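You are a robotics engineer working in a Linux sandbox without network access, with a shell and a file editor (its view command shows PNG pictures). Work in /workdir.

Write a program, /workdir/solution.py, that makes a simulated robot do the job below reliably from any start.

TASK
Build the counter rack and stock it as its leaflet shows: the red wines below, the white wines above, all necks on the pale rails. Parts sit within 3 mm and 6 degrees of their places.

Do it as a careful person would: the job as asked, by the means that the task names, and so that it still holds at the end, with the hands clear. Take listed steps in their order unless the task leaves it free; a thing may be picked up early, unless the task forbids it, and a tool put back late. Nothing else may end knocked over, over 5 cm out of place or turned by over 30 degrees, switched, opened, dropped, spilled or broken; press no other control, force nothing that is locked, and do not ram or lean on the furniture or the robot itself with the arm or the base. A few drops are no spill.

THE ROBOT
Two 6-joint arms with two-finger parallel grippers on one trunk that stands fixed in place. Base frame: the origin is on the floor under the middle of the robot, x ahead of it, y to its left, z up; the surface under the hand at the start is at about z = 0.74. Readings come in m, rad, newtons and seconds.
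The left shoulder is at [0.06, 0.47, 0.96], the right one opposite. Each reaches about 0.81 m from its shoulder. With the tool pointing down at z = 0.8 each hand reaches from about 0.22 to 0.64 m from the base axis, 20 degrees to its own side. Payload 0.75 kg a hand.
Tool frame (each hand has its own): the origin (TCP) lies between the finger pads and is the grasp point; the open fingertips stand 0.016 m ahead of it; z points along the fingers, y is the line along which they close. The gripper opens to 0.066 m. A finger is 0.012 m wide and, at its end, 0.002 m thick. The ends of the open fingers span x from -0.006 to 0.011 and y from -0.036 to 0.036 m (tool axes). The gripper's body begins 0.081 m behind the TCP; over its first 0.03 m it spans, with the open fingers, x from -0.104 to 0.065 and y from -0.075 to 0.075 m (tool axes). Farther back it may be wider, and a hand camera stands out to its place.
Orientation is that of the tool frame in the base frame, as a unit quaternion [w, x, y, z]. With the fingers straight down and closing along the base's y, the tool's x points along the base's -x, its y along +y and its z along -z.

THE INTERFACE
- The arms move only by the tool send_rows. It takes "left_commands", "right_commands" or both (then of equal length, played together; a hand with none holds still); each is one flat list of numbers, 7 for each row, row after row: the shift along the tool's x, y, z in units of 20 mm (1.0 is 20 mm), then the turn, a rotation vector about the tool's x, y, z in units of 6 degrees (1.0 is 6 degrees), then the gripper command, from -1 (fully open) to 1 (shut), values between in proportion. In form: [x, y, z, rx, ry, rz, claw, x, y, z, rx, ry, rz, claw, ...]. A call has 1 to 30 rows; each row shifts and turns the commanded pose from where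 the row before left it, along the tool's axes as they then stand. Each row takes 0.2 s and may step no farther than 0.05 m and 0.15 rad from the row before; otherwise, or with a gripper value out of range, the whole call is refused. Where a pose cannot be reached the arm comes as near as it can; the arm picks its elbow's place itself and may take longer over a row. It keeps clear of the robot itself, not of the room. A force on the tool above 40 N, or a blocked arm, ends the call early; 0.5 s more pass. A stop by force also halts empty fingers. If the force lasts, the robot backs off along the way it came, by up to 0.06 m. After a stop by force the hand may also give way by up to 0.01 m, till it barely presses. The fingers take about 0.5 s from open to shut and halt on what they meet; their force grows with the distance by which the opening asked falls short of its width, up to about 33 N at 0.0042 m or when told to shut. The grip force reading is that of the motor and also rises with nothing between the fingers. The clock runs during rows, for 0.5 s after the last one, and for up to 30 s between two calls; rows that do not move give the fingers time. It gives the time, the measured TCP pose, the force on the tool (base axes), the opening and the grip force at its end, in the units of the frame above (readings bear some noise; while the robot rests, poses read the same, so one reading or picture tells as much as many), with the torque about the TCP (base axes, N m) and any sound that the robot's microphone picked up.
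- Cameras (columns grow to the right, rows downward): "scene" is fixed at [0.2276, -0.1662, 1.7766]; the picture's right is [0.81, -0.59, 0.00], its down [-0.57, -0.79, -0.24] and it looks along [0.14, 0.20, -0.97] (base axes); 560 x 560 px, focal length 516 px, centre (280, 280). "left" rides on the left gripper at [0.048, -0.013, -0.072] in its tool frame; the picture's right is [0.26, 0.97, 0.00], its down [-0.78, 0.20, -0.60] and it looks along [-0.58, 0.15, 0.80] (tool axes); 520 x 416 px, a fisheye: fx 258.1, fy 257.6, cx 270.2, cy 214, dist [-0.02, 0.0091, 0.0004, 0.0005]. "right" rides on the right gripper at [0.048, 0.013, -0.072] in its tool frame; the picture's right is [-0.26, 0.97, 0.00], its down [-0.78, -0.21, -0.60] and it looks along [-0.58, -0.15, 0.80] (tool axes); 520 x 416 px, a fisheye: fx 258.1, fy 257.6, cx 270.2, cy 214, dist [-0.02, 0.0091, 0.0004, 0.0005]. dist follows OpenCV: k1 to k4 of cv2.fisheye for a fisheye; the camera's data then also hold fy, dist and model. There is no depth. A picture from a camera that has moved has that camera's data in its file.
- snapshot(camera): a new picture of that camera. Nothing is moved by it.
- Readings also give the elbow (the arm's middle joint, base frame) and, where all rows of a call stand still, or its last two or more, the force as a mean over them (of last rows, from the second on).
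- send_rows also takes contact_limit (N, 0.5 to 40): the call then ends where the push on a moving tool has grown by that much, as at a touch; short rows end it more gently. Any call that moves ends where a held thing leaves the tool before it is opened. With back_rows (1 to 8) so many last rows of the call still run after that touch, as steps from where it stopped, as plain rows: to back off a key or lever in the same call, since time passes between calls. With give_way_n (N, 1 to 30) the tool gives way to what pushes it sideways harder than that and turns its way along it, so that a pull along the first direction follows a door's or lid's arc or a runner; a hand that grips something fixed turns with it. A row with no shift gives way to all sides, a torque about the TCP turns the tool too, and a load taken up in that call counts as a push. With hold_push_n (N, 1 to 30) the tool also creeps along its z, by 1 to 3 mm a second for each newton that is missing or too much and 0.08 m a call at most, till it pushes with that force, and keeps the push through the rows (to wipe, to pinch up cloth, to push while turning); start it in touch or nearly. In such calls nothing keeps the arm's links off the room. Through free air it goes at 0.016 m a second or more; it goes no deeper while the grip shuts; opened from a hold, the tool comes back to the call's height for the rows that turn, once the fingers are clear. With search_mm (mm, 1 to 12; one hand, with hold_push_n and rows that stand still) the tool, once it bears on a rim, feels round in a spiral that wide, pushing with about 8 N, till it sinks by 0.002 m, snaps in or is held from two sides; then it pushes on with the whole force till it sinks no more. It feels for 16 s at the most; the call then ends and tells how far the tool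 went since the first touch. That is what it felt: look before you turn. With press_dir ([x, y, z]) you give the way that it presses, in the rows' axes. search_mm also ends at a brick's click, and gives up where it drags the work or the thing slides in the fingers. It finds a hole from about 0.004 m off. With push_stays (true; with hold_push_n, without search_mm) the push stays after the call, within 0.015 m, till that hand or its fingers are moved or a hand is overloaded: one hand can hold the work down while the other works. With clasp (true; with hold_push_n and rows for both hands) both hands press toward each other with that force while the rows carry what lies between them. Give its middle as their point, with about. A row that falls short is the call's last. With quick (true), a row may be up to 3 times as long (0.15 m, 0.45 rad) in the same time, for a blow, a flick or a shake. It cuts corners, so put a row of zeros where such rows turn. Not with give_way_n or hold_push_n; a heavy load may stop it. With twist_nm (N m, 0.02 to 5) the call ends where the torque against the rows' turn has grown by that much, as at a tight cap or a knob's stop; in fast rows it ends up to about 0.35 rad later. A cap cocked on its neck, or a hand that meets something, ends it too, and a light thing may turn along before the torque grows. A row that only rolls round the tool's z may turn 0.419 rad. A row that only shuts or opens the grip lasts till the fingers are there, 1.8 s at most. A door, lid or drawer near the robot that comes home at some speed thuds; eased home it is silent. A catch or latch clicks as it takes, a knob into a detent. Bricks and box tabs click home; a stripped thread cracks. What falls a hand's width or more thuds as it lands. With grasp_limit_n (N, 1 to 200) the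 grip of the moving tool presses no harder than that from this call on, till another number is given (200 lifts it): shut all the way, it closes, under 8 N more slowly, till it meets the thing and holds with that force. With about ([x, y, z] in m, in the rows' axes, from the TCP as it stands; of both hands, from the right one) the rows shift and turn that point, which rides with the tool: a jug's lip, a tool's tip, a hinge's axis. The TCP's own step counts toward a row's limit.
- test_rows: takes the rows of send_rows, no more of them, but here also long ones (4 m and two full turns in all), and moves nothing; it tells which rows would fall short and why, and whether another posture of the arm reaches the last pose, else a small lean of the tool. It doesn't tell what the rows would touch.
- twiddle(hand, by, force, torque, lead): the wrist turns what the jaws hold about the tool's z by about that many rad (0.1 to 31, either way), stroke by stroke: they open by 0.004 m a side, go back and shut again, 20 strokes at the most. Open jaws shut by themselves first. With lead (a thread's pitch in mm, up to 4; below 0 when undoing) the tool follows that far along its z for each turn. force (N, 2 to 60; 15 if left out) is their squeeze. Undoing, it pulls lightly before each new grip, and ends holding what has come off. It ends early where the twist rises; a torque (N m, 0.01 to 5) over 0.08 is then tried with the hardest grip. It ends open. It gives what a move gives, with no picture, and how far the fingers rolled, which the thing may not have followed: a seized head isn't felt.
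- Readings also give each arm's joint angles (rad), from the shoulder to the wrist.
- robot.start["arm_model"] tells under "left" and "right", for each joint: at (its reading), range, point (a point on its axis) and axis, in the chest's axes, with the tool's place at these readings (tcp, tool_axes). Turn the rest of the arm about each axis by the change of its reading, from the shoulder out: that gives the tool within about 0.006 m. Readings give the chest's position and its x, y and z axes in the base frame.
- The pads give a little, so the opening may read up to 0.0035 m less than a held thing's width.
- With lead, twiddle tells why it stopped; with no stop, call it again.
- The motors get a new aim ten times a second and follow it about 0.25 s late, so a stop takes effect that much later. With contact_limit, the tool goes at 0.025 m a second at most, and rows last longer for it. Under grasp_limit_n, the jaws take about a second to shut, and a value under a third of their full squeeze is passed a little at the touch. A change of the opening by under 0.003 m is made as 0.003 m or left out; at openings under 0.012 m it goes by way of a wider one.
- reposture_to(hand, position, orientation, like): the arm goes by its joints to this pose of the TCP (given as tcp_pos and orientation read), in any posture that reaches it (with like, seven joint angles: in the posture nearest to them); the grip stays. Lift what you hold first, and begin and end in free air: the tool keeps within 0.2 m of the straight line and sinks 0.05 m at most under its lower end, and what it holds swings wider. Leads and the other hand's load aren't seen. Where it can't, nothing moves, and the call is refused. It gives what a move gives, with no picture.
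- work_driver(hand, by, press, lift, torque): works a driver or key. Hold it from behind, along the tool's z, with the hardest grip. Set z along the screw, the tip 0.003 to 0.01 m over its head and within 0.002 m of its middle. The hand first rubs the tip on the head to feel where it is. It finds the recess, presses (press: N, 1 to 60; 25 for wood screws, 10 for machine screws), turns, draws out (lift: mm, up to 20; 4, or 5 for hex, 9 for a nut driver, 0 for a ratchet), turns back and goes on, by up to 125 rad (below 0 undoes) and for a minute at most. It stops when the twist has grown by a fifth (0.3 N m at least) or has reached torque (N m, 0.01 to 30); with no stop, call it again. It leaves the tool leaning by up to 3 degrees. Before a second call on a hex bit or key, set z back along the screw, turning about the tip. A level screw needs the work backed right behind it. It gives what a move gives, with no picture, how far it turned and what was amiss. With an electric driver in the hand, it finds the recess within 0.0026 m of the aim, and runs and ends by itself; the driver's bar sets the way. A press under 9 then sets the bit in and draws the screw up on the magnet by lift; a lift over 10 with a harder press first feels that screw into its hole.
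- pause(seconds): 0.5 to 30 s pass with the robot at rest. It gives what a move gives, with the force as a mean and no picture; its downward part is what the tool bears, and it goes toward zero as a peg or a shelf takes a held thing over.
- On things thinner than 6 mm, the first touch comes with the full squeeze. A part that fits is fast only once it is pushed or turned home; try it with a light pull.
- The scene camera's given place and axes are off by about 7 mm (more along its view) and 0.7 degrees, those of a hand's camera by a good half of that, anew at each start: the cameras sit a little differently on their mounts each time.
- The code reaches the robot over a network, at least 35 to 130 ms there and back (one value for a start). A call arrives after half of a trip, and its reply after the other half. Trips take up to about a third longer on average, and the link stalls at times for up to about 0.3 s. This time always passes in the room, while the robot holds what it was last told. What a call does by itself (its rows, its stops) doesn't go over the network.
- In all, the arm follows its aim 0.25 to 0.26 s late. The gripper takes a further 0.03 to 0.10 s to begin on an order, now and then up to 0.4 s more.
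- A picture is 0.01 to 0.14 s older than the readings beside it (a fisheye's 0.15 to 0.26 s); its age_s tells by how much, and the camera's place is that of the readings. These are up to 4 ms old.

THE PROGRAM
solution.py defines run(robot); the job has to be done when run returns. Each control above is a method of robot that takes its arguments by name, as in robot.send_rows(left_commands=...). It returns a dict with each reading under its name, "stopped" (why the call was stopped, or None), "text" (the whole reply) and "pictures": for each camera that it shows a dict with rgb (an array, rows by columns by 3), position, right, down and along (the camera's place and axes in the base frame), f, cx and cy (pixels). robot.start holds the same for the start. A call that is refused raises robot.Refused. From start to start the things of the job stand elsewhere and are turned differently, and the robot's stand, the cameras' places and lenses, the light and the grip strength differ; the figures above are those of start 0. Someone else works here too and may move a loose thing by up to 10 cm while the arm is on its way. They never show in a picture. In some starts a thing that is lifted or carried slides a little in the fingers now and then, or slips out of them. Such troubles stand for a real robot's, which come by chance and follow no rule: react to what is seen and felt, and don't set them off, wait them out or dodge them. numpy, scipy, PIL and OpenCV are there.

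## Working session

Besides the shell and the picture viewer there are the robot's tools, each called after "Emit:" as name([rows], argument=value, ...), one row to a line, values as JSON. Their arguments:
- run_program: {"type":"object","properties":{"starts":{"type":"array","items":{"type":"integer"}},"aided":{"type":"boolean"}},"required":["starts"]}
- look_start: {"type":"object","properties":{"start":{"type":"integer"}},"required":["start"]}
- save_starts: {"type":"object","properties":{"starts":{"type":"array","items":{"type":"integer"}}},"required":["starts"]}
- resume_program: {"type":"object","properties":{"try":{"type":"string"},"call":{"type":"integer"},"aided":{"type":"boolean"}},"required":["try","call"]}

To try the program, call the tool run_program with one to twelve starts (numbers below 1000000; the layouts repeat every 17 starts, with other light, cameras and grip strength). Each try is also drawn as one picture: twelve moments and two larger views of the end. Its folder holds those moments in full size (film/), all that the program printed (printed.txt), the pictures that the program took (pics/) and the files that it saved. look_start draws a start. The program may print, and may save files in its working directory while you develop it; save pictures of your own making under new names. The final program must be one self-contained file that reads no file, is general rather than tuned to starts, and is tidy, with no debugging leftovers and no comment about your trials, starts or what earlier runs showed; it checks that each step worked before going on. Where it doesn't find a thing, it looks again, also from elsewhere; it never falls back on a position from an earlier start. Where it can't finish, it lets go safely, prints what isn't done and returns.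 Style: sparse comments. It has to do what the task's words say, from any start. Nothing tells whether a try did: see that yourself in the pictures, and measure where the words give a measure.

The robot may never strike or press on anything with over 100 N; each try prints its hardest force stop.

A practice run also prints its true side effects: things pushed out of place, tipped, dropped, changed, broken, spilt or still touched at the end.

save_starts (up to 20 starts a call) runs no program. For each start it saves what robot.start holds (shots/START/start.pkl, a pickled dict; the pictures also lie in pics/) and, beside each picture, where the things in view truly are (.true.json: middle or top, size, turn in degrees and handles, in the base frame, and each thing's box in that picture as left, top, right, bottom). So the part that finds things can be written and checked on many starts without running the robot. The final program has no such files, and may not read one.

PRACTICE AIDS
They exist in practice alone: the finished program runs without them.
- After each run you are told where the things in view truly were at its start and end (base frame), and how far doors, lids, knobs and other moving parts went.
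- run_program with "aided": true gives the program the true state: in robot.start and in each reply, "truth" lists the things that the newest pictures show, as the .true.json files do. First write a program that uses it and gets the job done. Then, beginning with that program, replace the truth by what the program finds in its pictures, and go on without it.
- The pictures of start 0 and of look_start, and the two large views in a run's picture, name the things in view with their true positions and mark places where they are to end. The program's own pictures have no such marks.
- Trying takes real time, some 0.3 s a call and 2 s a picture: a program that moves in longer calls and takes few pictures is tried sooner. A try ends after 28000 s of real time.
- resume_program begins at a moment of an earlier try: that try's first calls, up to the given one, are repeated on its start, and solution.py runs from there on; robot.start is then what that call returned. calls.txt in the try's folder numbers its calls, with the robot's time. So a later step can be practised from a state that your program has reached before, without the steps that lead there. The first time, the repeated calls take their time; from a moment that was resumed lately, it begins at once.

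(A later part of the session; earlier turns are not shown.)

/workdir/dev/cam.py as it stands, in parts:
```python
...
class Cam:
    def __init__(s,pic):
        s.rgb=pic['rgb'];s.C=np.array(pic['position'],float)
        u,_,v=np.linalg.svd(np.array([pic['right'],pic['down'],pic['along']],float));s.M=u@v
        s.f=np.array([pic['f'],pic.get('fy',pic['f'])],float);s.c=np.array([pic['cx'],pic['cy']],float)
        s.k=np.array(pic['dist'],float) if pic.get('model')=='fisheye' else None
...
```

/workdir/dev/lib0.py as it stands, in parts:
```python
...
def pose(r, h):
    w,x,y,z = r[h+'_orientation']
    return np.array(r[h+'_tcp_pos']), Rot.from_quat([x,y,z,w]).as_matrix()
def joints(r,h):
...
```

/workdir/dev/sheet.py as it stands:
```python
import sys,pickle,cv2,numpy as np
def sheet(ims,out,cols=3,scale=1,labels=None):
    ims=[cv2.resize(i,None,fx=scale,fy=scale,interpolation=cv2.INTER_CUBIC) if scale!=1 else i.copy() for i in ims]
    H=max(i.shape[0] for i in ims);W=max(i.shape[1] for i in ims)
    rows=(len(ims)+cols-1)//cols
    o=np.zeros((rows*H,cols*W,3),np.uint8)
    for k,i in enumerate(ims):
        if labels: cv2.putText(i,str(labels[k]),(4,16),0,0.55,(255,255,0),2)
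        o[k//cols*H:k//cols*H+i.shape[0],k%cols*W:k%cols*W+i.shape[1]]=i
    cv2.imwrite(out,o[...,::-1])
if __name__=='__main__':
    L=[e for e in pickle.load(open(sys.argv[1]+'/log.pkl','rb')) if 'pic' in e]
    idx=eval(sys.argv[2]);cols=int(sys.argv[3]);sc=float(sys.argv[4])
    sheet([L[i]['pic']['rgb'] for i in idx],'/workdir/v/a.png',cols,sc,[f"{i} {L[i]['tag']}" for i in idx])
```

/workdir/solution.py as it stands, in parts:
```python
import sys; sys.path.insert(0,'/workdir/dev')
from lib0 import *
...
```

View /workdir/runs/004_start12/film.png

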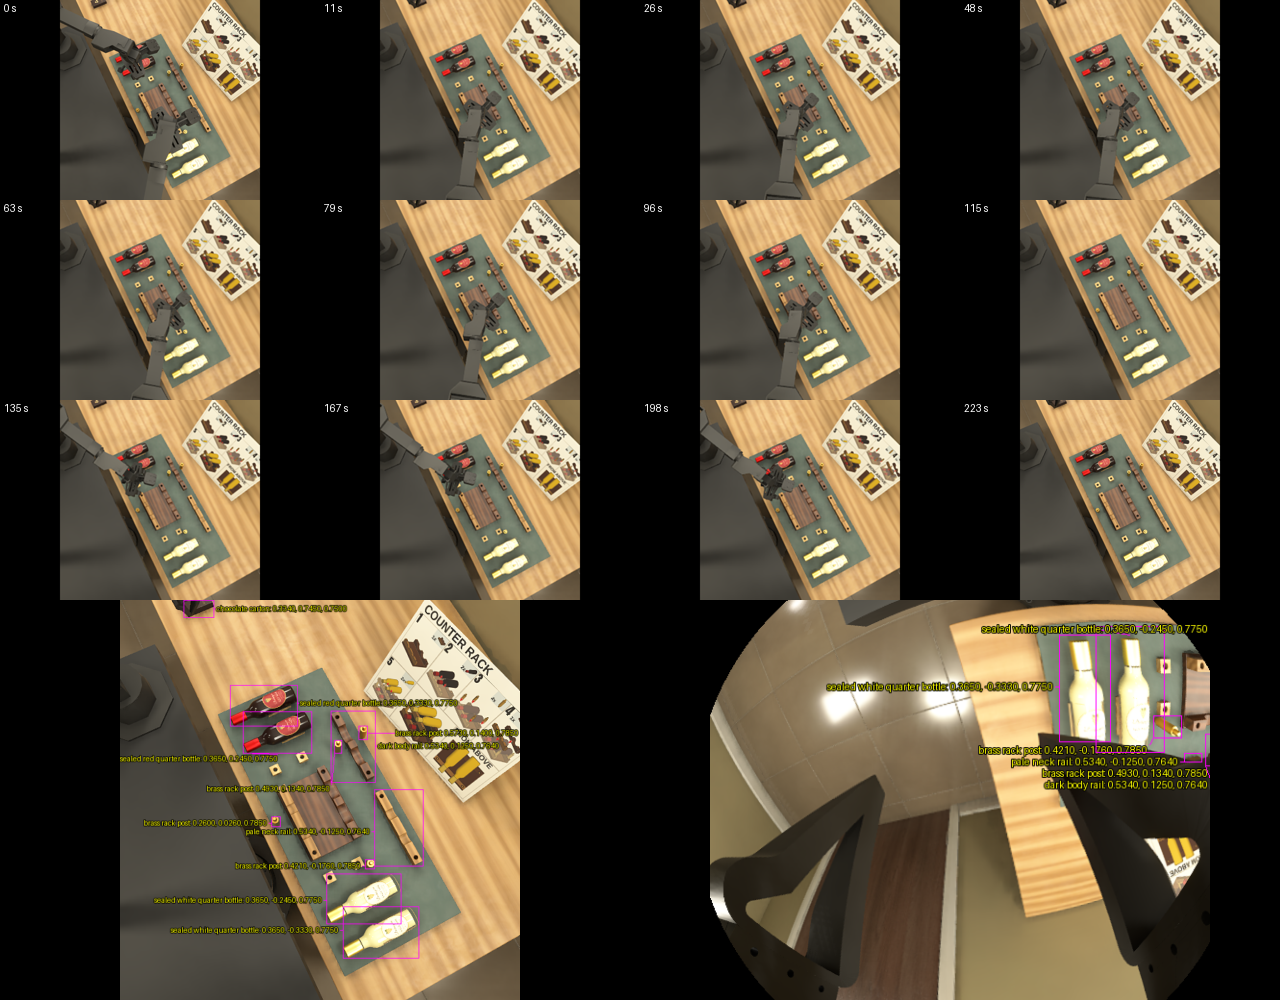

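```bash
cd /workdir; mkdir -p dev/src; cat > dev/src/10_geom.py <<'EOF'
"""Builds the counter rack and stocks it: red wines, posts, upper rails, white wines."""
import itertools

import cv2
import numpy as np
from scipy.optimize import minimize
from scipy.spatial.transform import Rotation

MM = 0.001
DEG = np.pi / 180
EX, EY, EZ = np.eye(3)


# ---------------------------------------------------------------- geometry

def rx(a):
    c, s = np.cos(a), np.sin(a)
    return np.array([[1, 0, 0], [0, c, -s], [0, s, c]])


def ry(a):
    c, s = np.cos(a), np.sin(a)
    return np.array([[c, 0, s], [0, 1, 0], [-s, 0, c]])


def rz(a):
    c, s = np.cos(a), np.sin(a)
    return np.array([[c, -s, 0], [s, c, 0], [0, 0, 1]])


def rot(vector):
    return cv2.Rodrigues(np.array(vector, float))[0]


def rotvec(R):
    return Rotation.from_matrix(R).as_rotvec()


def norm(v):
    return np.linalg.norm(v, axis=-1)


def unit(v):
    return v / (norm(v)[..., None] + 1e-12)


def angle(a, b):
    return np.arccos(np.clip(unit(a) @ unit(b), -1, 1))


def swing(a, b):
    """The least turn that takes direction a to direction b."""
    return rot(unit(np.cross(a, b)) * angle(a, b))


def frame(p=(0, 0, 0), R=np.eye(3)):
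    T = np.eye(4)
    T[:3, :3], T[:3, 3] = R, p
    return T


def inv(T):
    return frame(-T[:3, :3].T @ T[:3, 3], T[:3, :3].T)


def apply(T, P):
    return np.asarray(P, float) @ T[:3, :3].T + T[:3, 3]


def local(T, P):
    return (np.asarray(P, float) - T[:3, 3]) @ T[:3, :3]


def shifted(T, step):
    return frame(T[:3, 3] + step, T[:3, :3])


def twisted(T, d, pivot=None):
    """T shifted by d[:3] and turned by d[3:] about the pivot (its own origin if none)."""
    pivot = T[:3, 3] if pivot is None else pivot
    R = rot(d[3:])
    return frame(pivot + R @ (T[:3, 3] - pivot) + d[:3], R @ T[:3, :3])


def twist(A, B):
    """The shift and turn that take frame A to frame B."""
    return np.r_[B[:3, 3] - A[:3, 3], rotvec(B[:3, :3] @ A[:3, :3].T)]


def between(A, B, share):
    return twisted(A, twist(A, B) * share)


def spread(shift_mm, turn_deg, R=np.eye(3)):
    """Square root of a pose covariance, given along the axes R."""
    S = np.zeros((6, 6))
    S[:3, :3] = R * (np.ones(3) * shift_mm * MM)
    S[3:, 3:] = R * (np.ones(3) * turn_deg * DEG)
    return S

EOF
cat > dev/src/20_shapes.py <<'EOF'

# ---------------------------------------------------------------- the parts

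RAIL_HALF = np.array([11, 104, 14]) * MM
RAIL_X = 57 * MM
HOLE_Y, HOLE_R = 88 * MM, 5.5 * MM
NOTCH_Y = 36 * MM
PALE_NOTCH, DARK_NOTCH = (15 * MM, 22 * MM), (26 * MM, 22 * MM)  # radius, height of the centre
PLATE_HALF = np.array([75, 104, 6]) * MM
POST_R, POST_HALF = 9 * MM, 23.5 * MM
PIN_R, PIN_END = 4.8 * MM, 35.5 * MM
BOTTLE_R, BOTTLE_HALF, CAP_R, CAP_Z = 25.5 * MM, 94 * MM, 14.5 * MM, 50 * MM
SHOULDER_Z, NECK_Z, NECK_R = 6 * MM, 42 * MM, 14 * MM
BOARD_HALF = np.array([165, 385, 5]) * MM
BLOCK_HALF = np.array([13, 13, 6]) * MM
BLOCK_X, BLOCK_Y = (-95 * MM, -15 * MM), 160 * MM


def box_distance(P, half):
    q = np.abs(P) - half
    return norm(np.maximum(q, 0)) + np.minimum(q.max(-1), 0)


def rod_distance(P, radius, half):
    a, b = np.hypot(P[..., 0], P[..., 1]) - radius, np.abs(P[..., 2]) - half
    return np.hypot(np.maximum(a, 0), np.maximum(b, 0)) + np.minimum(np.maximum(a, b), 0)


def polyline(corners, step=3 * MM, dark=None):
    """Edge samples as rows of: point, step along the edge, direction to the darker side."""
    rows = []
    corners = np.asarray(corners, float)
    for a, b in zip(corners, corners[1:]):
        n = max(1, round(norm(b - a) / step + 0.017))
        P = a + (np.arange(n)[:, None] + 0.5) / n * (b - a)
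        rows.append(np.c_[P, np.tile((b - a) / n, (n, 1)), np.tile(np.zeros(3) if dark is None else dark, (n, 1))])
    return np.vstack(rows)


def ring(centre, radius, n=24, hole=False):
    a = (np.arange(n) + 0.5) * 2 * np.pi / n
    out = np.c_[np.cos(a), np.sin(a), 0 * a]
    return np.c_[centre + radius * out, np.cross(EZ, out) * 2 * np.pi * radius / n, -out * hole]


def rectangle(half, z, step=3 * MM):
    return polyline([(x * half[0], y * half[1], z) for x, y in ((1, 1), (1, -1), (-1, -1), (-1, 1), (1, 1))], step)


def moved(edges, step):
    return edges + np.r_[step, np.zeros(6)]


class Shape:
    half = None
    lines = np.zeros((0, 9))

    def distance(self, P):
        return box_distance(P, self.half)

    def edges(self, eye):
        return self.lines


class Box(Shape):
    def __init__(self, half, step=3 * MM, hole=False):
        self.half = np.asarray(half, float)
        self.lines = np.vstack([rectangle(half, half[2], step), rectangle(half, -half[2], step)]
                               + [ring(half[2] * EZ, HOLE_R, hole=True)] * hole)


class Rail(Shape):
    """Long along y, notches up."""

    def __init__(self, notch):
        self.half, self.notch = RAIL_HALF, notch
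        (w, l, h), (r, zc) = RAIL_HALF, notch
        a = np.linspace(-1, 1, 13) * np.arccos((zc - h) / r)
        arcs = [(y + r * np.sin(t), zc - r * np.cos(t)) for y in (-NOTCH_Y, NOTCH_Y) for t in a]
        outline = [(-l, -h), (-l, h)] + arcs + [(l, h), (l, -h), (-l, -h)]
        across = [(y, z) for y, z in outline[:-1] if abs(z) > h - 1e-6]
        self.lines = np.vstack([polyline([(x, y, z) for y, z in outline]) for x in (-w, w)]
                               + [polyline([(-w, y, z), (w, y, z)]) for y, z in across]
                               + [ring((0, y, z), HOLE_R, hole=True) for y in (-HOLE_Y, HOLE_Y) for z in (-h, h)])

    def distance(self, P):
        notch = self.notch[0] - np.hypot(np.abs(P[..., 1]) - NOTCH_Y, P[..., 2] - self.notch[1])
        return np.maximum(box_distance(P, self.half), notch)


class Turned(Shape):
    """A body of revolution about z, given by stretches of (z, radius)."""

    def __init__(self, stretches, rings):
        self.side = np.vstack([polyline([(r, 0, z) for z, r in s], 2.5 * MM) for s in stretches])
        self.lines = np.vstack([ring(z * EZ, r, n) for z, r, n in rings])

    def edges(self, eye):
        r, z, dr, dz = self.side[:, [0, 2, 3, 5]].T
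        cos = (r - dr / dz * (z - eye[2])) / (np.hypot(eye[0], eye[1]) + 1e-9)
        rows = [self.lines]
        for sign in (1, -1):
            a = np.arctan2(eye[1], eye[0]) + sign * np.arccos(np.clip(cos, -1, 1))
            c, s = np.cos(a), np.sin(a)
            step = np.c_[dr * c, dr * s, dz] * np.where(np.abs(cos) < 1, 1, 1e-3)[:, None]
            rows.append(np.c_[r * c, r * s, z, step, np.zeros((len(r), 3))])
        return np.vstack(rows)


class Post(Turned):
    def __init__(self):
        self.half = np.array([POST_R, POST_R, PIN_END])
        chamfer = 1 * MM
        super().__init__([[(-POST_HALF, POST_R), (POST_HALF, POST_R)]]
                         + [[(s * POST_HALF, PIN_R), (s * (PIN_END - chamfer), PIN_R)] for s in (-1, 1)],
                         [(s * POST_HALF, POST_R, 28) for s in (-1, 1)]
                         + [(s * (PIN_END - chamfer / 2), PIN_R - chamfer / 3, 16) for s in (-1, 1)])

    def distance(self, P):
        return np.minimum(rod_distance(P, POST_R, POST_HALF), rod_distance(P, PIN_R, PIN_END))


class Bottle(Turned):
    """Neck toward +z."""

    def __init__(self):
        self.half = np.array([BOTTLE_R, BOTTLE_R, BOTTLE_HALF])
        t = np.linspace(0, 1, 9)
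        heel = 3 * MM
        glass = ([(heel - BOTTLE_HALF, BOTTLE_R)]
                 + list(zip(SHOULDER_Z + t * (NECK_Z - SHOULDER_Z), BOTTLE_R + (NECK_R - BOTTLE_R) * t * t * (3 - 2 * t)))
                 + [(CAP_Z, NECK_R)])
        self.profile = np.array(glass).T
        super().__init__([glass, [(CAP_Z, CAP_R), (BOTTLE_HALF, CAP_R)]],
                         [(CAP_Z, CAP_R, 36), (BOTTLE_HALF, CAP_R - 0.5 * MM, 36), (1 * MM - BOTTLE_HALF, BOTTLE_R - 1 * MM, 48)])

    def distance(self, P):
        return rod_distance(P, np.interp(P[..., 2], *self.profile), BOTTLE_HALF)


class Group(Shape):
    def __init__(self, members):
        self.members = [(shape, np.array(at, float)) for shape, at in members]
        self.half = np.max([np.abs(at) + shape.half for shape, at in self.members], 0)
        self.lines = np.vstack([moved(shape.lines, at) for shape, at in self.members])

    def distance(self, P):
        return np.min([shape.distance(P - at) for shape, at in self.members], 0)


class Board(Group):
    """Origin in the middle of its top."""

    def __init__(self):
        block = Box(BLOCK_HALF, hole=True)
        super().__init__([(Box(BOARD_HALF, 6 * MM), -BOARD_HALF[2] * EZ)]
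                         + [(block, (x, y, BLOCK_HALF[2])) for x in BLOCK_X for y in (-BLOCK_Y, BLOCK_Y)])


class Base(Group):
    """Origin in the middle of its underside, the dark rail toward +x."""

    def __init__(self):
        z = 2 * PLATE_HALF[2] + RAIL_HALF[2]
        super().__init__([(Box(PLATE_HALF), PLATE_HALF[2] * EZ),
                          (Rail(PALE_NOTCH), (-RAIL_X, 0, z)), (Rail(DARK_NOTCH), (RAIL_X, 0, z))])
        self.lines = self.lines[self.distance(self.lines[:, :3] + 0.5 * MM * EZ) > -0.3 * MM]


SHAPES = {"board": Board(), "base": Base(), "post": Post(), "pale": Rail(PALE_NOTCH), "dark": Rail(DARK_NOTCH),
          "red": Bottle(), "white": Bottle()}


class Thing:
    def __init__(self, kind, T, shape=None):
        self.kind, self.T = kind, T
        self.shape = shape or SHAPES[kind]

    @property
    def p(self):
        return self.T[:3, 3]

    def distance(self, P):
        return self.shape.distance(local(self.T, P))

    def edges(self, eye):
        rows = self.shape.edges(local(self.T, eye))
        return moved((rows.reshape(-1, 3, 3) @ self.T[:3, :3].T).reshape(-1, 9), self.p)

    def hides(self, P, eye):
        """Which of the points it hides from the eye."""
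        A = local(self.T, P)
        D = local(self.T, eye) - A
        length = norm(D)
        D = D / length[:, None] + 1e-9
        a, b = (-self.shape.half - A) / D, (self.shape.half - A) / D
        enter = np.maximum(np.minimum(a, b).max(1), 0)
        leave = np.minimum(np.maximum(a, b).min(1), length)
        hidden = leave > enter + 0.3 * MM
        if hidden.any():
            share = np.array([0.01, 0.04, 0.1, 0.18, 0.28, 0.39, 0.5, 0.61, 0.72, 0.83, 0.94])
            t = enter[hidden, None] + (leave - enter)[hidden, None] * share
            hidden[hidden] = self.shape.distance(A[hidden, None] + t[..., None] * D[hidden, None]).min(1) < -0.15 * MM
        return hidden

EOF
cat > dev/src/30_vision.py <<'EOF'

# ---------------------------------------------------------------- pictures

class View:
    """A picture with its camera; T is the camera's frame (x right, y down, z along)."""

    def __init__(self, picture):
        self.rgb = np.asarray(picture["rgb"])
        u, _, v = np.linalg.svd(np.array([picture["right"], picture["down"], picture["along"]], float).T)
        self.T = frame(picture["position"], u @ v)
        self.f = np.array([picture["f"], picture.get("fy", picture["f"])], float)
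        self.c = np.array([picture["cx"], picture["cy"]], float)
        self.k = np.array(picture["dist"], float) if picture.get("model") == "fisheye" else None
        self.smooth = cv2.GaussianBlur(self.rgb.astype(np.float32), (0, 0), 0.7)
        self.usable = np.zeros(self.rgb.shape[:2], np.uint8)
        self.usable[3:-3, 3:-3] = 1
        if self.k is not None:
            v, u = np.indices(self.usable.shape)
            self.usable[np.hypot(u - self.c[0], v - self.c[1]) > 1.03 * self.f[0]] = 0

    @property
    def eye(self):
        return self.T[:3, 3]

    def bend(self, t):
        k, t2 = self.k, t * t
        return 1 + t2 * (k[0] + t2 * (k[1] + t2 * (k[2] + t2 * k[3])))

    def project(self, P):
        Q = local(self.T, P)
        if self.k is None:
            return Q[..., :2] / np.maximum(Q[..., 2:], 1e-6) * self.f + self.c
        r = np.hypot(Q[..., 0], Q[..., 1]) + 1e-12
        t = np.arctan2(r, Q[..., 2])
        return Q[..., :2] * (t * self.bend(t) / r)[..., None] * self.f + self.c

    def rays(self, uv):
        m = (np.asarray(uv, float) - self.c) / self.f
        r = norm(m)[..., None] + 1e-12
        t = np.arctan(r) if self.k is None else r / self.bend(r / self.bend(r))
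        return np.concatenate([m / r * np.sin(t), np.cos(t)], -1) @ self.T[:3, :3].T

    def on_plane(self, uv, z):
        d = self.rays(uv)
        return self.eye + d * ((z - self.eye[2]) / np.minimum(d[..., 2], -1e-3))[..., None]

    def at(self, image, uv):
        """Nearest pixels of the image; its border stands for all that lies outside."""
        u = np.clip(np.rint(uv[..., 0]), 0, image.shape[1] - 1).astype(np.intp)
        v = np.clip(np.rint(uv[..., 1]), 0, image.shape[0] - 1).astype(np.intp)
        return image[v, u]

    def visible(self, P, blockers):
        seen = self.at(self.usable, self.project(P)) > 0
        for thing in blockers:
            if seen.any():
                seen[seen] = ~thing.hides(P[seen], self.eye)
        return seen

    def slope(self, P):
        """Pixels per metre: the picture's two axes by the room's three."""
        uv = self.project(P)
        return uv, np.stack([self.project(P + 1e-5 * e) - uv for e in np.eye(3)], -1) / 1e-5

    def strength(self, uv, normal, sign, reach):
        """Edge strength on short lines across the expected edges."""
        offsets = np.arange(-reach - 2, reach + 3)
        grid = (uv[:, None] + offsets[:, None] * normal[:, None]).astype(np.float32)
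        line = cv2.remap(self.smooth, grid[..., 0], grid[..., 1], cv2.INTER_LINEAR, borderMode=cv2.BORDER_REPLICATE)
        change = (line[:, 2:] - line[:, :-2]) / 2
        size = norm(change) * (change.sum(-1) * sign[:, None] <= 0)
        return size, (line[:, 2:] + line[:, :-2]).mean(-1) / 2


class Outline:
    """The edges of a thing as the view should show them."""

    def __init__(self, view, thing, seen):
        rows = thing.edges(view.eye)[seen]
        self.P = rows[:, :3]
        self.uv, self.slope = view.slope(self.P)
        along = np.einsum("nij,nj->ni", self.slope, rows[:, 3:6])
        self.weight = np.minimum(norm(along) / 3, 1)
        self.normal = unit(np.c_[along[:, 1], -along[:, 0]])
        self.pull = np.einsum("ni,nij->nj", self.normal, self.slope)
        self.sign = np.sign((self.pull * rows[:, 6:]).sum(1))

    def jacobian(self, pivot):
        return np.c_[self.pull, np.cross(self.P - pivot, self.pull)]

    def peaks(self, view, reach):
        """Offsets of the edges found across each sample, and how clear each is."""
        size, level = view.strength(self.uv, self.normal, self.sign, reach)
        left, mid, right = size[:, :-2], size[:, 1:-1], size[:, 2:]
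        offset = np.arange(-reach, reach + 1) + 0.5 * (left - right) / np.minimum(left - 2 * mid + right, -1e-6)
        contrast = mid / (0.035 * level[:, 1:-1] + 3.5)
        clear = np.where((mid >= left) & (mid > right), contrast ** 2 / (1 + contrast ** 2), 0) ** 2
        return np.where(clear > 0, offset, 0), clear


def fit(view, fixed, loose=(), held=(), blockers=(), camera=None, pivot=None, reaches=(6, 3, 2)):
    """Moves the camera and the loose and held things till their edges match the picture.

    camera is the spread of the camera's pose about the pivot; loose and held are pairs of thing and
    spread, and held things ride with the camera. Gives each thing's share of matched edges and the
    number of its edges in sight, and the covariance of each moved pose.
    """
    pairs = list(loose) + list(held)
    things = list(fixed) + [thing for thing, _ in pairs]
    riding = [thing for thing, _ in held]
    spreads = [np.zeros((6, 6)) if camera is None else camera] + [S for _, S in pairs]
    pivot = view.eye if pivot is None else pivot
    first = [view.T] + [thing.T for thing, _ in pairs]
    x = np.zeros(6 * len(spreads))
    for reach in reaches:
        if reach > 2 or reach == reaches[0]:
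            points = [thing.edges(view.eye)[:, :3] for thing in things]
            seen = np.split(view.visible(np.vstack(points), things + list(blockers)), np.cumsum([len(P) for P in points])[:-1])
        blocks = []
        for i, thing in enumerate(things):
            if seen[i].any():
                outline = Outline(view, thing, seen[i])
                J = np.zeros((len(outline.P), len(x)))
                if thing not in riding:
                    J[:, :6] = -outline.jacobian(pivot) @ spreads[0]
                k = i - len(fixed) + 1
                if k > 0:
                    J[:, 6 * k:6 * k + 6] = outline.jacobian(thing.p) @ spreads[k]
                blocks.append((J, *outline.peaks(view, reach), outline.weight, np.full(len(J), i)))
        if not blocks:
            return {thing: (0.0, 0.0) for thing in things}, [S @ S.T for S in spreads]
        J, offset, clear, weight, owner = (np.concatenate(part) for part in zip(*blocks))
        step = np.zeros(len(x))
        for width in np.geomspace(max(0.6 * reach, 0.7), max(0.22 * reach, 0.55), 6):
            odds = clear * np.exp(-0.5 * ((offset - (J @ step)[:, None]) / width) ** 2)
            total = odds.sum(1)
            aim = (odds * offset).sum(1) / (total + 1e-12)
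            W = weight * total / (total + 0.12) * np.minimum(clear.max(1) + 0.1, 1) / max(1.2, width) ** 2
            H = (J * W[:, None]).T @ J + np.eye(len(x))
            step = np.linalg.solve(H, (J * W[:, None]).T @ aim - x)
        x += step
        moves = [S @ x[6 * k:6 * k + 6] for k, S in enumerate(spreads)]
        view.T = twisted(first[0], moves[0], pivot)
        for (thing, _), T, move in zip(pairs, first[1:], moves[1:]):
            thing.T = twisted(T, move)
            if thing in riding:
                thing.T = twisted(thing.T, moves[0], pivot)
    match = (clear * np.exp(-0.5 * (offset - (J @ step)[:, None]) ** 2)).max(1) * weight
    counts = np.bincount(owner, weight, len(things))
    shares = np.bincount(owner, match, len(things)) / (counts + 1)
    C = np.linalg.inv(H)
    return (dict(zip(things, zip(shares, counts))),
            [S @ C[6 * k:6 * k + 6, 6 * k:6 * k + 6] @ S.T for k, S in enumerate(spreads)])


def edge_maps(view, blur):
    """For each of eight directions: how near a clear edge across that direction is."""
    if not hasattr(view, "ridges"):
        gx, gy = (cv2.Sobel(view.smooth, cv2.CV_32F, *d, scale=1 / 8) for d in ((1, 0), (0, 1)))
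        xx, yy, xy = (gx * gx).sum(-1), (gy * gy).sum(-1), (gx * gy).sum(-1)
        contrast = (xx + yy) / (0.035 * view.smooth.mean(-1) + 3.5) ** 2
        way = 0.5 * np.arctan2(2 * xy, xx - yy)
        size = np.sqrt(xx + yy)
        v, u = np.indices(size.shape, np.float32)
        crest = np.ones(size.shape, bool)
        for s in (1, -1):
            crest &= size >= cv2.remap(size, u + s * np.cos(way), v + s * np.sin(way), cv2.INTER_LINEAR)
        clear = crest * (contrast / (1 + contrast)) ** 2 * view.usable
        view.ridges = [(clear * np.maximum(np.cos(2 * (way - k * np.pi / 8)), 0) ** 3).astype(np.float32) for k in range(8)]
        view.maps = {}
    if blur not in view.maps:
        view.maps[blur] = np.stack([np.minimum(cv2.GaussianBlur(r, (0, 0), blur) * 2.5 * blur, 1) for r in view.ridges])
    return view.maps[blur]


def agreement(view, uv, normal, weight, blur):
    """Mean edge evidence for outlines (last axis but one: their samples)."""
    maps = edge_maps(view, blur)
    way = np.rint(np.arctan2(normal[..., 1], normal[..., 0]) * 8 / np.pi).astype(np.intp) % 8
    u = np.clip(np.rint(uv[..., 0]), 0, maps.shape[2] - 1).astype(np.intp)
    v = np.clip(np.rint(uv[..., 1]), 0, maps.shape[1] - 1).astype(np.intp)
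    return (maps[way, v, u] * weight).sum(-1) / (weight.sum(-1) + 1e-9)


def hunt(view, things, blockers, S, pivot, samples=260):
    """The shift and turn of the things together, within the spread S, that best meets the picture's edges."""
    outlines = []
    for thing in things:
        outlines.append(Outline(view, thing, view.visible(thing.edges(view.eye)[:, :3], list(things) + list(blockers))))
    P, uv, slope, normal, weight, sign = (np.concatenate([getattr(o, name) for o in outlines])
                                          for name in ("P", "uv", "slope", "normal", "weight", "sign"))
    if weight.sum() < 5:
        return np.zeros(6)
    rng = np.random.default_rng(0)
    odds = weight * (1 + 2 * np.abs(sign))
    some = rng.choice(len(P), samples, p=odds / odds.sum())
    J = (np.concatenate([slope, np.cross((P - pivot)[:, None], slope)], 2)[some] @ S).astype(np.float32)
    mean, root = np.zeros(6), np.eye(6)
    for count, keep in ((3000, 60), (1200, 40), (800, 30), (600, 25), (400, 20)):
        x = mean + rng.normal(size=(count, 6)) @ root.T
        scatter = np.sqrt(((J @ root) ** 2).sum((1, 2)).mean() / 2)
        blur = min((1.2, 2.0, 3.2, 5.0), key=lambda b: abs(b - 0.45 * scatter))
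        places = uv[some] + (x.astype(np.float32) @ J.reshape(-1, 6).T).reshape(count, -1, 2)
        score = agreement(view, places, normal[some], np.ones(samples), blur) - 0.002 * (x * x).sum(1)
        best = x[np.argsort(-score)[:keep]]
        share = np.linspace(1, 0.1, keep) ** 2
        mean = np.average(best, 0, share)
        root = np.linalg.cholesky(np.cov(best.T, aweights=share) + 0.05 * root @ root.T)
    return S @ best[:5].mean(0)

EOF
cat > dev/build.sh <<'EOF'
#!/bin/bash
cd /workdir; cat dev/src/*.py > dev/sol.py
EOF
chmod +x dev/build.sh; dev/build.sh
cat > dev/util.py <<'EOF'
import sys,pickle,json,time,glob;sys.path.insert(0,'/workdir/dev')
import numpy as np,cv2
import sol
from sol import *
from sheet import sheet
np.set_printoptions(precision=4,suppress=True,linewidth=170)
def truth(s):
    seen={}
    for c in ['scene','left','right']:
        for t in json.load(open(f'/workdir/shots/{s}/pics/000_{c}.true.json'))['things']: seen[(t['name'],tuple(t['centre']))]=t
    return list(seen.values())
def true_things(tr):
    out=[]
    for t in tr:
        n=t['name'];c=np.array(t['centre']);yaw=t['yaw']*DEG;tl=t['tilt']*DEG
        if 'post' in n: out.append(Thing('post',frame(c+(0.0005*EZ if not tl else 0),rz(yaw)@rx(tl))))
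        elif 'rail' in n: out.append(Thing(n[:4],frame(c,rz(yaw+np.pi/2)@ry(tl))))
        elif 'quarter' in n: out.append(Thing('red' if 'red' in n else 'white',frame(c+0.0005*EZ,ry(-np.pi/2))))
        elif 'base' in n: out.append(Thing('base',frame(c-0.02*EZ,rz(yaw+np.pi/2))))
        elif 'board' in n: out.append(Thing('board',frame(c-0.001*EZ,rz(yaw+np.pi/2))))
    return out
def rpose(r,h):
    w,x,y,z=r[h+'_orientation'];return frame(r[h+'_tcp_pos'],Rotation.from_quat([x,y,z,w]).as_matrix())
def draw(view,things,blockers=(),scale=2,gamma=0.8):
    im=cv2.resize((255*(view.rgb/255.)**gamma).astype(np.uint8),None,fx=scale,fy=scale,interpolation=cv2.INTER_CUBIC)
    for t in things:
        P=t.edges(view.eye)[:,:3];P=P[view.visible(P,list(things)+list(blockers))]
        for u in (view.project(P)+0.5)*scale-0.5: cv2.circle(im,tuple(np.rint(u*16).astype(int)),12,(0,255,255) if t.kind!='post' else (255,0,255),-1,cv2.LINE_AA,4)
    return im
def pics(run): return [e for e in pickle.load(open(f'/workdir/runs/{run}/log.pkl','rb')) if 'pic' in e]
def darkmask(v):
    m=(v.smooth.max(-1)<62).astype(np.uint8)
    m=cv2.morphologyEx(m,cv2.MORPH_OPEN,np.ones((5,5)))
    n,lab=cv2.connectedComponents(m)
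    m=np.isin(lab,[l for l in np.unique(lab[-6,40:-40]) if l]).astype(np.uint8)
    v.usable[cv2.dilate(m,np.ones((9,9)))>0]=0
EOF
cat > dev/t6.py <<'EOF'
from util import *
L=pics('003_start0');th=true_things(truth(0));ims=[];out=[]
for i,e in enumerate(L[:26]):
    v=View(e['pic']);t0=time.time()
    if e['h']=='scene': piv=np.array([0.4,0,0.76]);S=spread(10,0.7)
    else: darkmask(v);piv=rpose(e['r'],e['h'])[:3,3];S=spread(6,3)
    T0=v.T.copy()
    d=hunt(v,th,[],S,piv);t1=time.time()
    v.T=twisted(v.T,-d,piv)
    q,C=fit(v,th,camera=S,pivot=piv,reaches=(6,4,3,2))
    D=v.T@inv(T0)
    print(i,e['h'],'dp',((apply(D,piv)-piv)*1000).round(1),'dr',(rotvec(D[:3,:3])/DEG).round(2),'q %.2f n %d'%(sum(a*b for a,b in q.values())/sum(b for a,b in q.values()),sum(b for a,b in q.values())),'t %.2f %.2f'%(t1-t0,time.time()-t1))
    ims.append(draw(v,th));out.append(v.T)
pickle.dump(out,open('v/cams003.pkl','wb'))
sheet([ims[i] for i in (2,6,9,13)],'v/a.png',2,0.9)
EOF
cd dev; sed -i "s#'v/#'/workdir/v/#g" t6.py; python3 t6.py
```

```text
0 scene dp [ 1.1 -8.6 18.3] dr [ 0.23 -0.01 -0.4 ] q 0.70 n 1685 t 0.16 0.10
1 right dp [-5.8  4.6 10. ] dr [3.43 2.27 4.5 ] q 0.62 n 1192 t 0.11 0.06
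2 right dp [-5.5  4.3 10.1] dr [3.12 2.14 3.83] q 0.60 n 1300 t 0.10 0.06
3 right dp [-6.  3.  9.] dr [3.82 1.57 4.44] q 0.56 n 916 t 0.10 0.05
4 right dp [-7.7 -1.9  9.4] dr [2.58 0.87 4.06] q 0.65 n 1047 t 0.11 0.05
5 right dp [-5.6 -4.9  9.3] dr [2.37 0.23 3.46] q 0.64 n 1103 t 0.11 0.05
6 right dp [ 3.  -9.6 10.4] dr [ 2.94 -2.43  1.5 ] q 0.65 n 1006 t 0.10 0.06
7 right dp [-4.6 -0.1 10.4] dr [0.25 0.6  2.83] q 0.58 n 1344 t 0.10 0.06
8 right dp [-5.6  6.5 10.1] dr [3.15 1.46 3.13] q 0.57 n 887 t 0.10 0.04
9 right dp [-5.6  5.6  9.3] dr [3.46 0.51 3.28] q 0.55 n 884 t 0.10 0.05
10 right dp [-3.   4.7  6.9] dr [ 3.89 -0.74  3.28] q 0.61 n 302 t 0.09 0.02
11 right dp [-5.2  0.4  7.3] dr [ 1.27 -1.3   3.1 ] q 0.62 n 261 t 0.10 0.02
12 right dp [  0.6 -12.9   6.6] dr [ 0.37 -4.99  0.53] q 0.56 n 435 t 0.10 0.04
13 right dp [ -1.  -16.5   9. ] dr [-0.42 -4.37  0.25] q 0.64 n 309 t 0.09 0.03
14 right dp [  0.7 -12.4   6.8] dr [ 1.21 -5.11  0.71] q 0.60 n 649 t 0.10 0.05
15 right dp [-4.3  4.   7.4] dr [2.83 1.93 4.94] q 0.67 n 540 t 0.10 0.03
16 right dp [-5.7  2.5  3.3] dr [1.04 3.34 3.25] q 0.65 n 350 t 0.10 0.03
17 right dp [-5.2 -8.2  9.4] dr [ 1.8  -1.12  2.97] q 0.61 n 729 t 0.10 0.04
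18 right dp [-0.4  8.4 11.1] dr [ 4.09 -1.6   5.36] q 0.62 n 671 t 0.09 0.04
19 left dp [ 3.6  0.2 -7.7] dr [-1.9   1.96  5.66] q 0.59 n 1122 t 0.11 0.05
20 left dp [ 5.2 -2.8 -5.7] dr [-2.65  2.66  5.75] q 0.59 n 1150 t 0.10 0.05
21 left dp [ 4.  -0.5 -6.3] dr [-1.85  1.53  6.49] q 0.53 n 771 t 0.11 0.04
22 left dp [ 4.4 -0.7 -6.6] dr [-2.08  0.89  6.5 ] q 0.53 n 634 t 0.10 0.03
23 left dp [ 5.1  0.9 -7.3] dr [-3.04  1.27  5.37] q 0.61 n 640 t 0.10 0.04
24 left dp [ 5.8  4.3 -7.4] dr [-3.68  0.97  5.49] q 0.57 n 348 t 0.11 0.03
25 left dp [ 4.8 -7.4  0.4] dr [-1.7   2.63  6.7 ] q 0.56 n 1298 t 0.11 0.08
```

View /workdir/v/a.png

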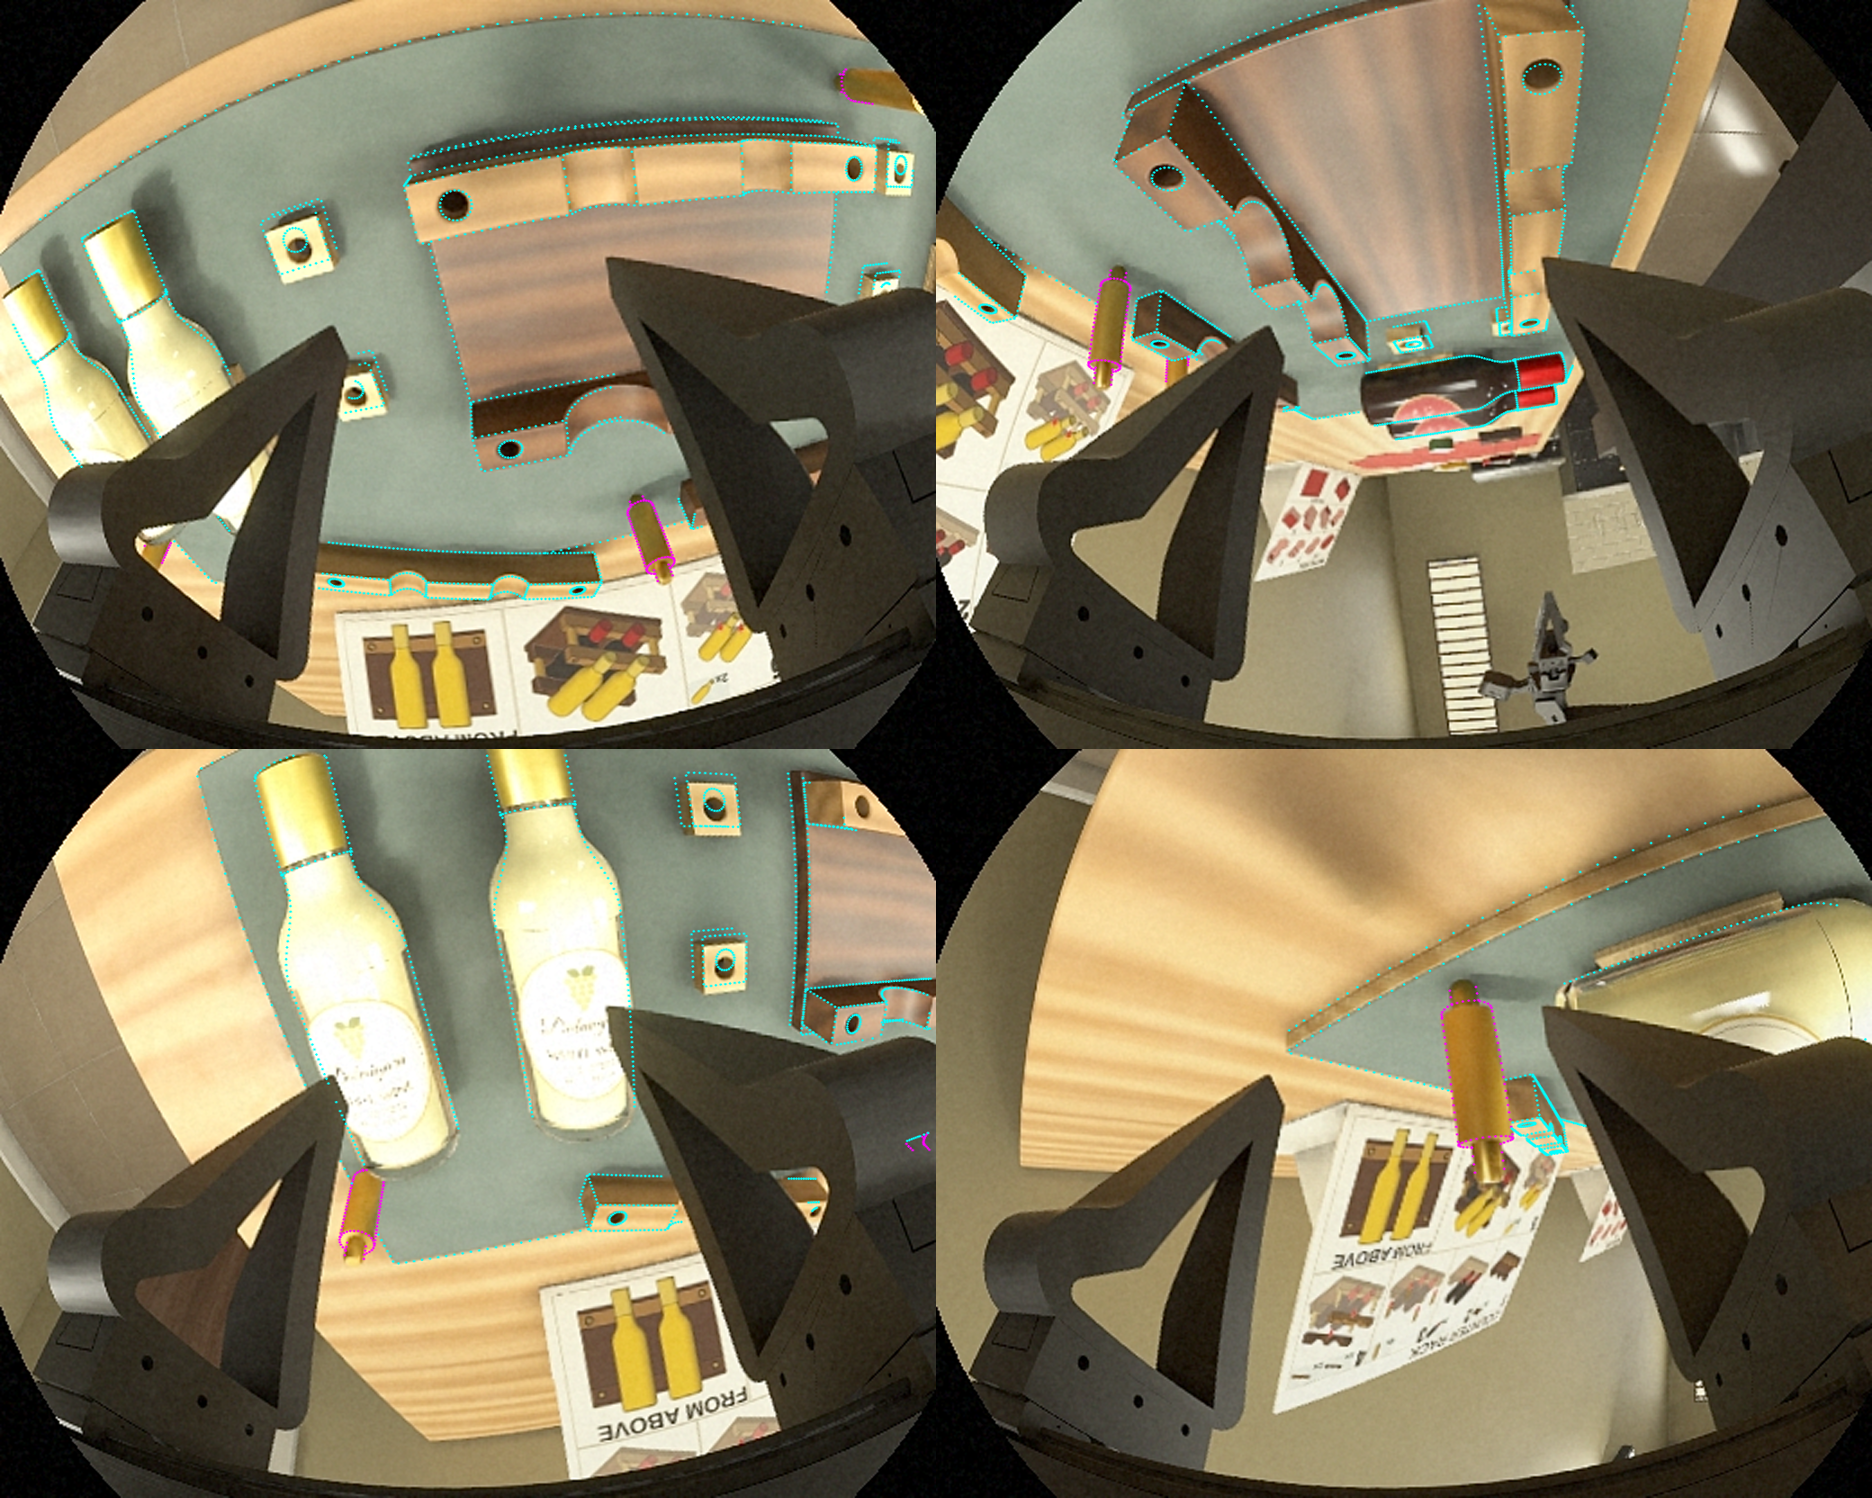

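```bash
cd /workdir/dev; cat > ba.py <<'EOF'
from util import *
names=[('RAIL_HALF',0),('RAIL_HALF',2),('RAIL_X',None),('HOLE_Y',None),('HOLE_R',None),('NOTCH_Y',None),('PALE_NOTCH',0),('PALE_NOTCH',1),('DARK_NOTCH',0),('DARK_NOTCH',1),('PLATE_HALF',0),('PLATE_HALF',1),('PLATE_HALF',2),
('POST_R',None),('POST_HALF',None),('PIN_R',None),('PIN_END',None),('BOTTLE_R',None),('BOTTLE_HALF',None),('CAP_R',None),('CAP_Z',None),('SHOULDER_Z',None),('NECK_Z',None),('NECK_R',None),('BOARD_HALF',0),('BOARD_HALF',1),('BOARD_HALF',2),('BLOCK_HALF',0),('BLOCK_HALF',1),('BLOCK_HALF',2),('BLOCK_X',0),('BLOCK_X',1),('BLOCK_Y',None)]
def get(): return np.array([getattr(sol,n) if i is None else getattr(sol,n)[i] for n,i in names])
def put(x):
    for (n,i),v in zip(names,x):
        if i is None: setattr(sol,n,v)
        else: a=np.array(getattr(sol,n),float);a[i]=v;setattr(sol,n,a)
    return {"board": Board(), "base": Base(), "post": Post(), "pale": Rail(sol.PALE_NOTCH), "dark": Rail(sol.DARK_NOTCH), "red": Bottle(), "white": Bottle()}
sol.BLOCK_X=(-0.0925,-0.0125)
g=get();g0=g.copy();sh=put(g)
th=true_things(truth(0));T0=[t.T.copy() for t in th]
L=pics('003_start0')[:26];cams=pickle.load(open('/workdir/v/cams003.pkl','rb'))
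V=[]
for e,T in zip(L,cams):
    v=View(e['pic']);v.T=T
    if e['h']!='scene': darkmask(v)
    v.w=1 if e['h']!='left' else 0.4
    V.append(v)
ng=len(g);nt=len(th);n=ng+6*nt+6*len(V)
for it,(reach,width) in enumerate([(5,2.5),(5,2),(4,1.5),(3,1),(3,.8),(2,.7),(2,.6),(2,.6),(2,.5),(2,.5)]):
    sh=put(g);alt=[]
    for k in range(ng):
        x=g.copy();x[k]+=1e-7;alt.append(put(x))
    put(g)
    for t in th: t.shape=sh[t.kind]
    H=np.zeros((n,n));b=np.zeros(n);tot=0;cnt=0
    for j,v in enumerate(V):
        for i,t in enumerate(th):
            E=t.edges(v.eye);seen=v.visible(E[:,:3],th)
            if seen.sum()<3: continue
            o=Outline(v,t,seen);off,cl=o.peaks(v,reach)
            odds=cl*np.exp(-.5*(off/width)**2);s=odds.sum(1);aim=(odds*off).sum(1)/(s+1e-9);W=o.weight*s/(s+.12)*v.w*(0.3 if t.kind=='white' else 1)
            J=np.zeros((len(W),n))
            for k in range(ng):
                E2=Thing(t.kind,t.T,alt[k][t.kind]).edges(v.eye)
                if len(E2)==len(E): J[:,k]=((E2[seen,:3]-E[seen,:3])*o.pull).sum(1)/1e-7
            J[:,ng+6*i:ng+6*i+6]=o.jacobian(t.p);J[:,ng+6*nt+6*j:ng+6*nt+6*j+6]=-o.jacobian(v.eye)
            H+=(J*W[:,None]).T@J;b+=(J*W[:,None]).T@aim;tot+=(W*aim**2).sum();cnt+=W.sum()
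    sig=np.r_[np.ones(ng)*2*MM,np.concatenate([np.r_[[.4*MM,.4*MM,.2*MM],[.1*DEG,.1*DEG,.5*DEG]] if t.kind not in('base','board') else np.r_[[.1*MM,.1*MM,.02*MM],[.005*DEG]*3] for t in th]),np.tile([.02]*3+[.1]*3,len(V))]
    sig[names.index(('BOARD_HALF',1))]=0.3*MM
    cur=np.r_[g-g0,np.concatenate([twist(a,t.T) for a,t in zip(T0,th)]),np.zeros(6*len(V))]
    d=np.linalg.solve(H+np.diag(sig**-2),b-cur/sig**2)
    g=g+d[:ng]
    for i,t in enumerate(th): t.T=twisted(t.T,d[ng+6*i:ng+6*i+6])
    for j,v in enumerate(V): v.T=twisted(v.T,d[ng+6*nt+6*j:ng+6*nt+6*j+6])
    print(it,np.sqrt(tot/cnt),cnt)
print('; '.join('%s%s %.2f'%(a,'' if i is None else i,x*1000) for (a,i),x in zip(names,g)))
for a,t in zip(T0,th): print(t.kind,(twist(a,t.T)*np.r_[[1000]*3,[1/DEG]*3]).round(2))
sh=put(g)
for t in th: t.shape=sh[t.kind]
ims=[draw(V[i],th,scale=4)[y*4:y*4+760,x*4:x*4+940] for i,x,y in ((13,170,100),(2,130,60),(21,160,30),(6,90,20))]
sheet(ims,'/workdir/v/a.png',2,1)
pickle.dump([v.T for v in V],open('/workdir/v/cams003b.pkl','wb'))
EOF
python3 ba.py
```

```text
0 0.8945884945644752 14342.675407458739
1 0.6124019976289733 14201.744859140557
2 0.5213248391547182 14058.34186079847
3 0.4601028625662932 13677.026406225075
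4 0.41347307330216293 13397.888881133144
5 0.3895948361278045 13202.427140521317
6 0.36689095584837955 12947.765963759148
7 0.36439817947228953 12950.817786102356
8 0.33770330287419836 12604.836170960587
9 0.33488082320027573 12576.249673752638
RAIL_HALF0 10.86; RAIL_HALF2 13.93; RAIL_X 57.60; HOLE_Y 89.09; HOLE_R 5.64; NOTCH_Y 36.03; PALE_NOTCH0 14.65; PALE_NOTCH1 19.54; DARK_NOTCH0 26.60; DARK_NOTCH1 20.01; PLATE_HALF0 75.00; PLATE_HALF1 103.22; PLATE_HALF2 5.79; POST_R 8.83; POST_HALF 22.43; PIN_R 4.92; PIN_END 35.50; BOTTLE_R 25.95; BOTTLE_HALF 92.43; CAP_R 13.60; CAP_Z 51.85; SHOULDER_Z 13.00; NECK_Z 44.36; NECK_R 12.98; BOARD_HALF0 164.22; BOARD_HALF1 384.83; BOARD_HALF2 4.47; BLOCK_HALF0 12.80; BLOCK_HALF1 12.72; BLOCK_HALF2 5.78; BLOCK_X0 -89.91; BLOCK_X1 -9.86; BLOCK_Y 160.02
post [-0.16  0.07 -0.14 -0.02 -0.   -0.  ]
post [-0.22 -0.09  0.29 -0.01 -0.02 -0.  ]
post [ 0.3  -0.25 -0.    0.01 -0.   -0.  ]
post [ 0.03 -0.12 -0.03 -0.01 -0.   -0.  ]
pale [ 0.04 -0.34 -0.09 -0.08 -0.11 -0.04]
dark [ 0.09 -0.1  -0.09  0.01 -0.05 -0.06]
red [-0.12  0.4   0.25  0.   -0.08  0.25]
red [-0.16  0.81 -0.16 -0.    0.02  0.23]
white [-0.07 -0.14  0.12 -0.   -0.09 -0.15]
white [-0.04 -0.03  0.2  -0.   -0.08 -0.09]
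base [ 0.07  0.01  0.01  0.   -0.    0.  ]
board [-0.05 -0.02 -0.01  0.    0.   -0.  ]
```

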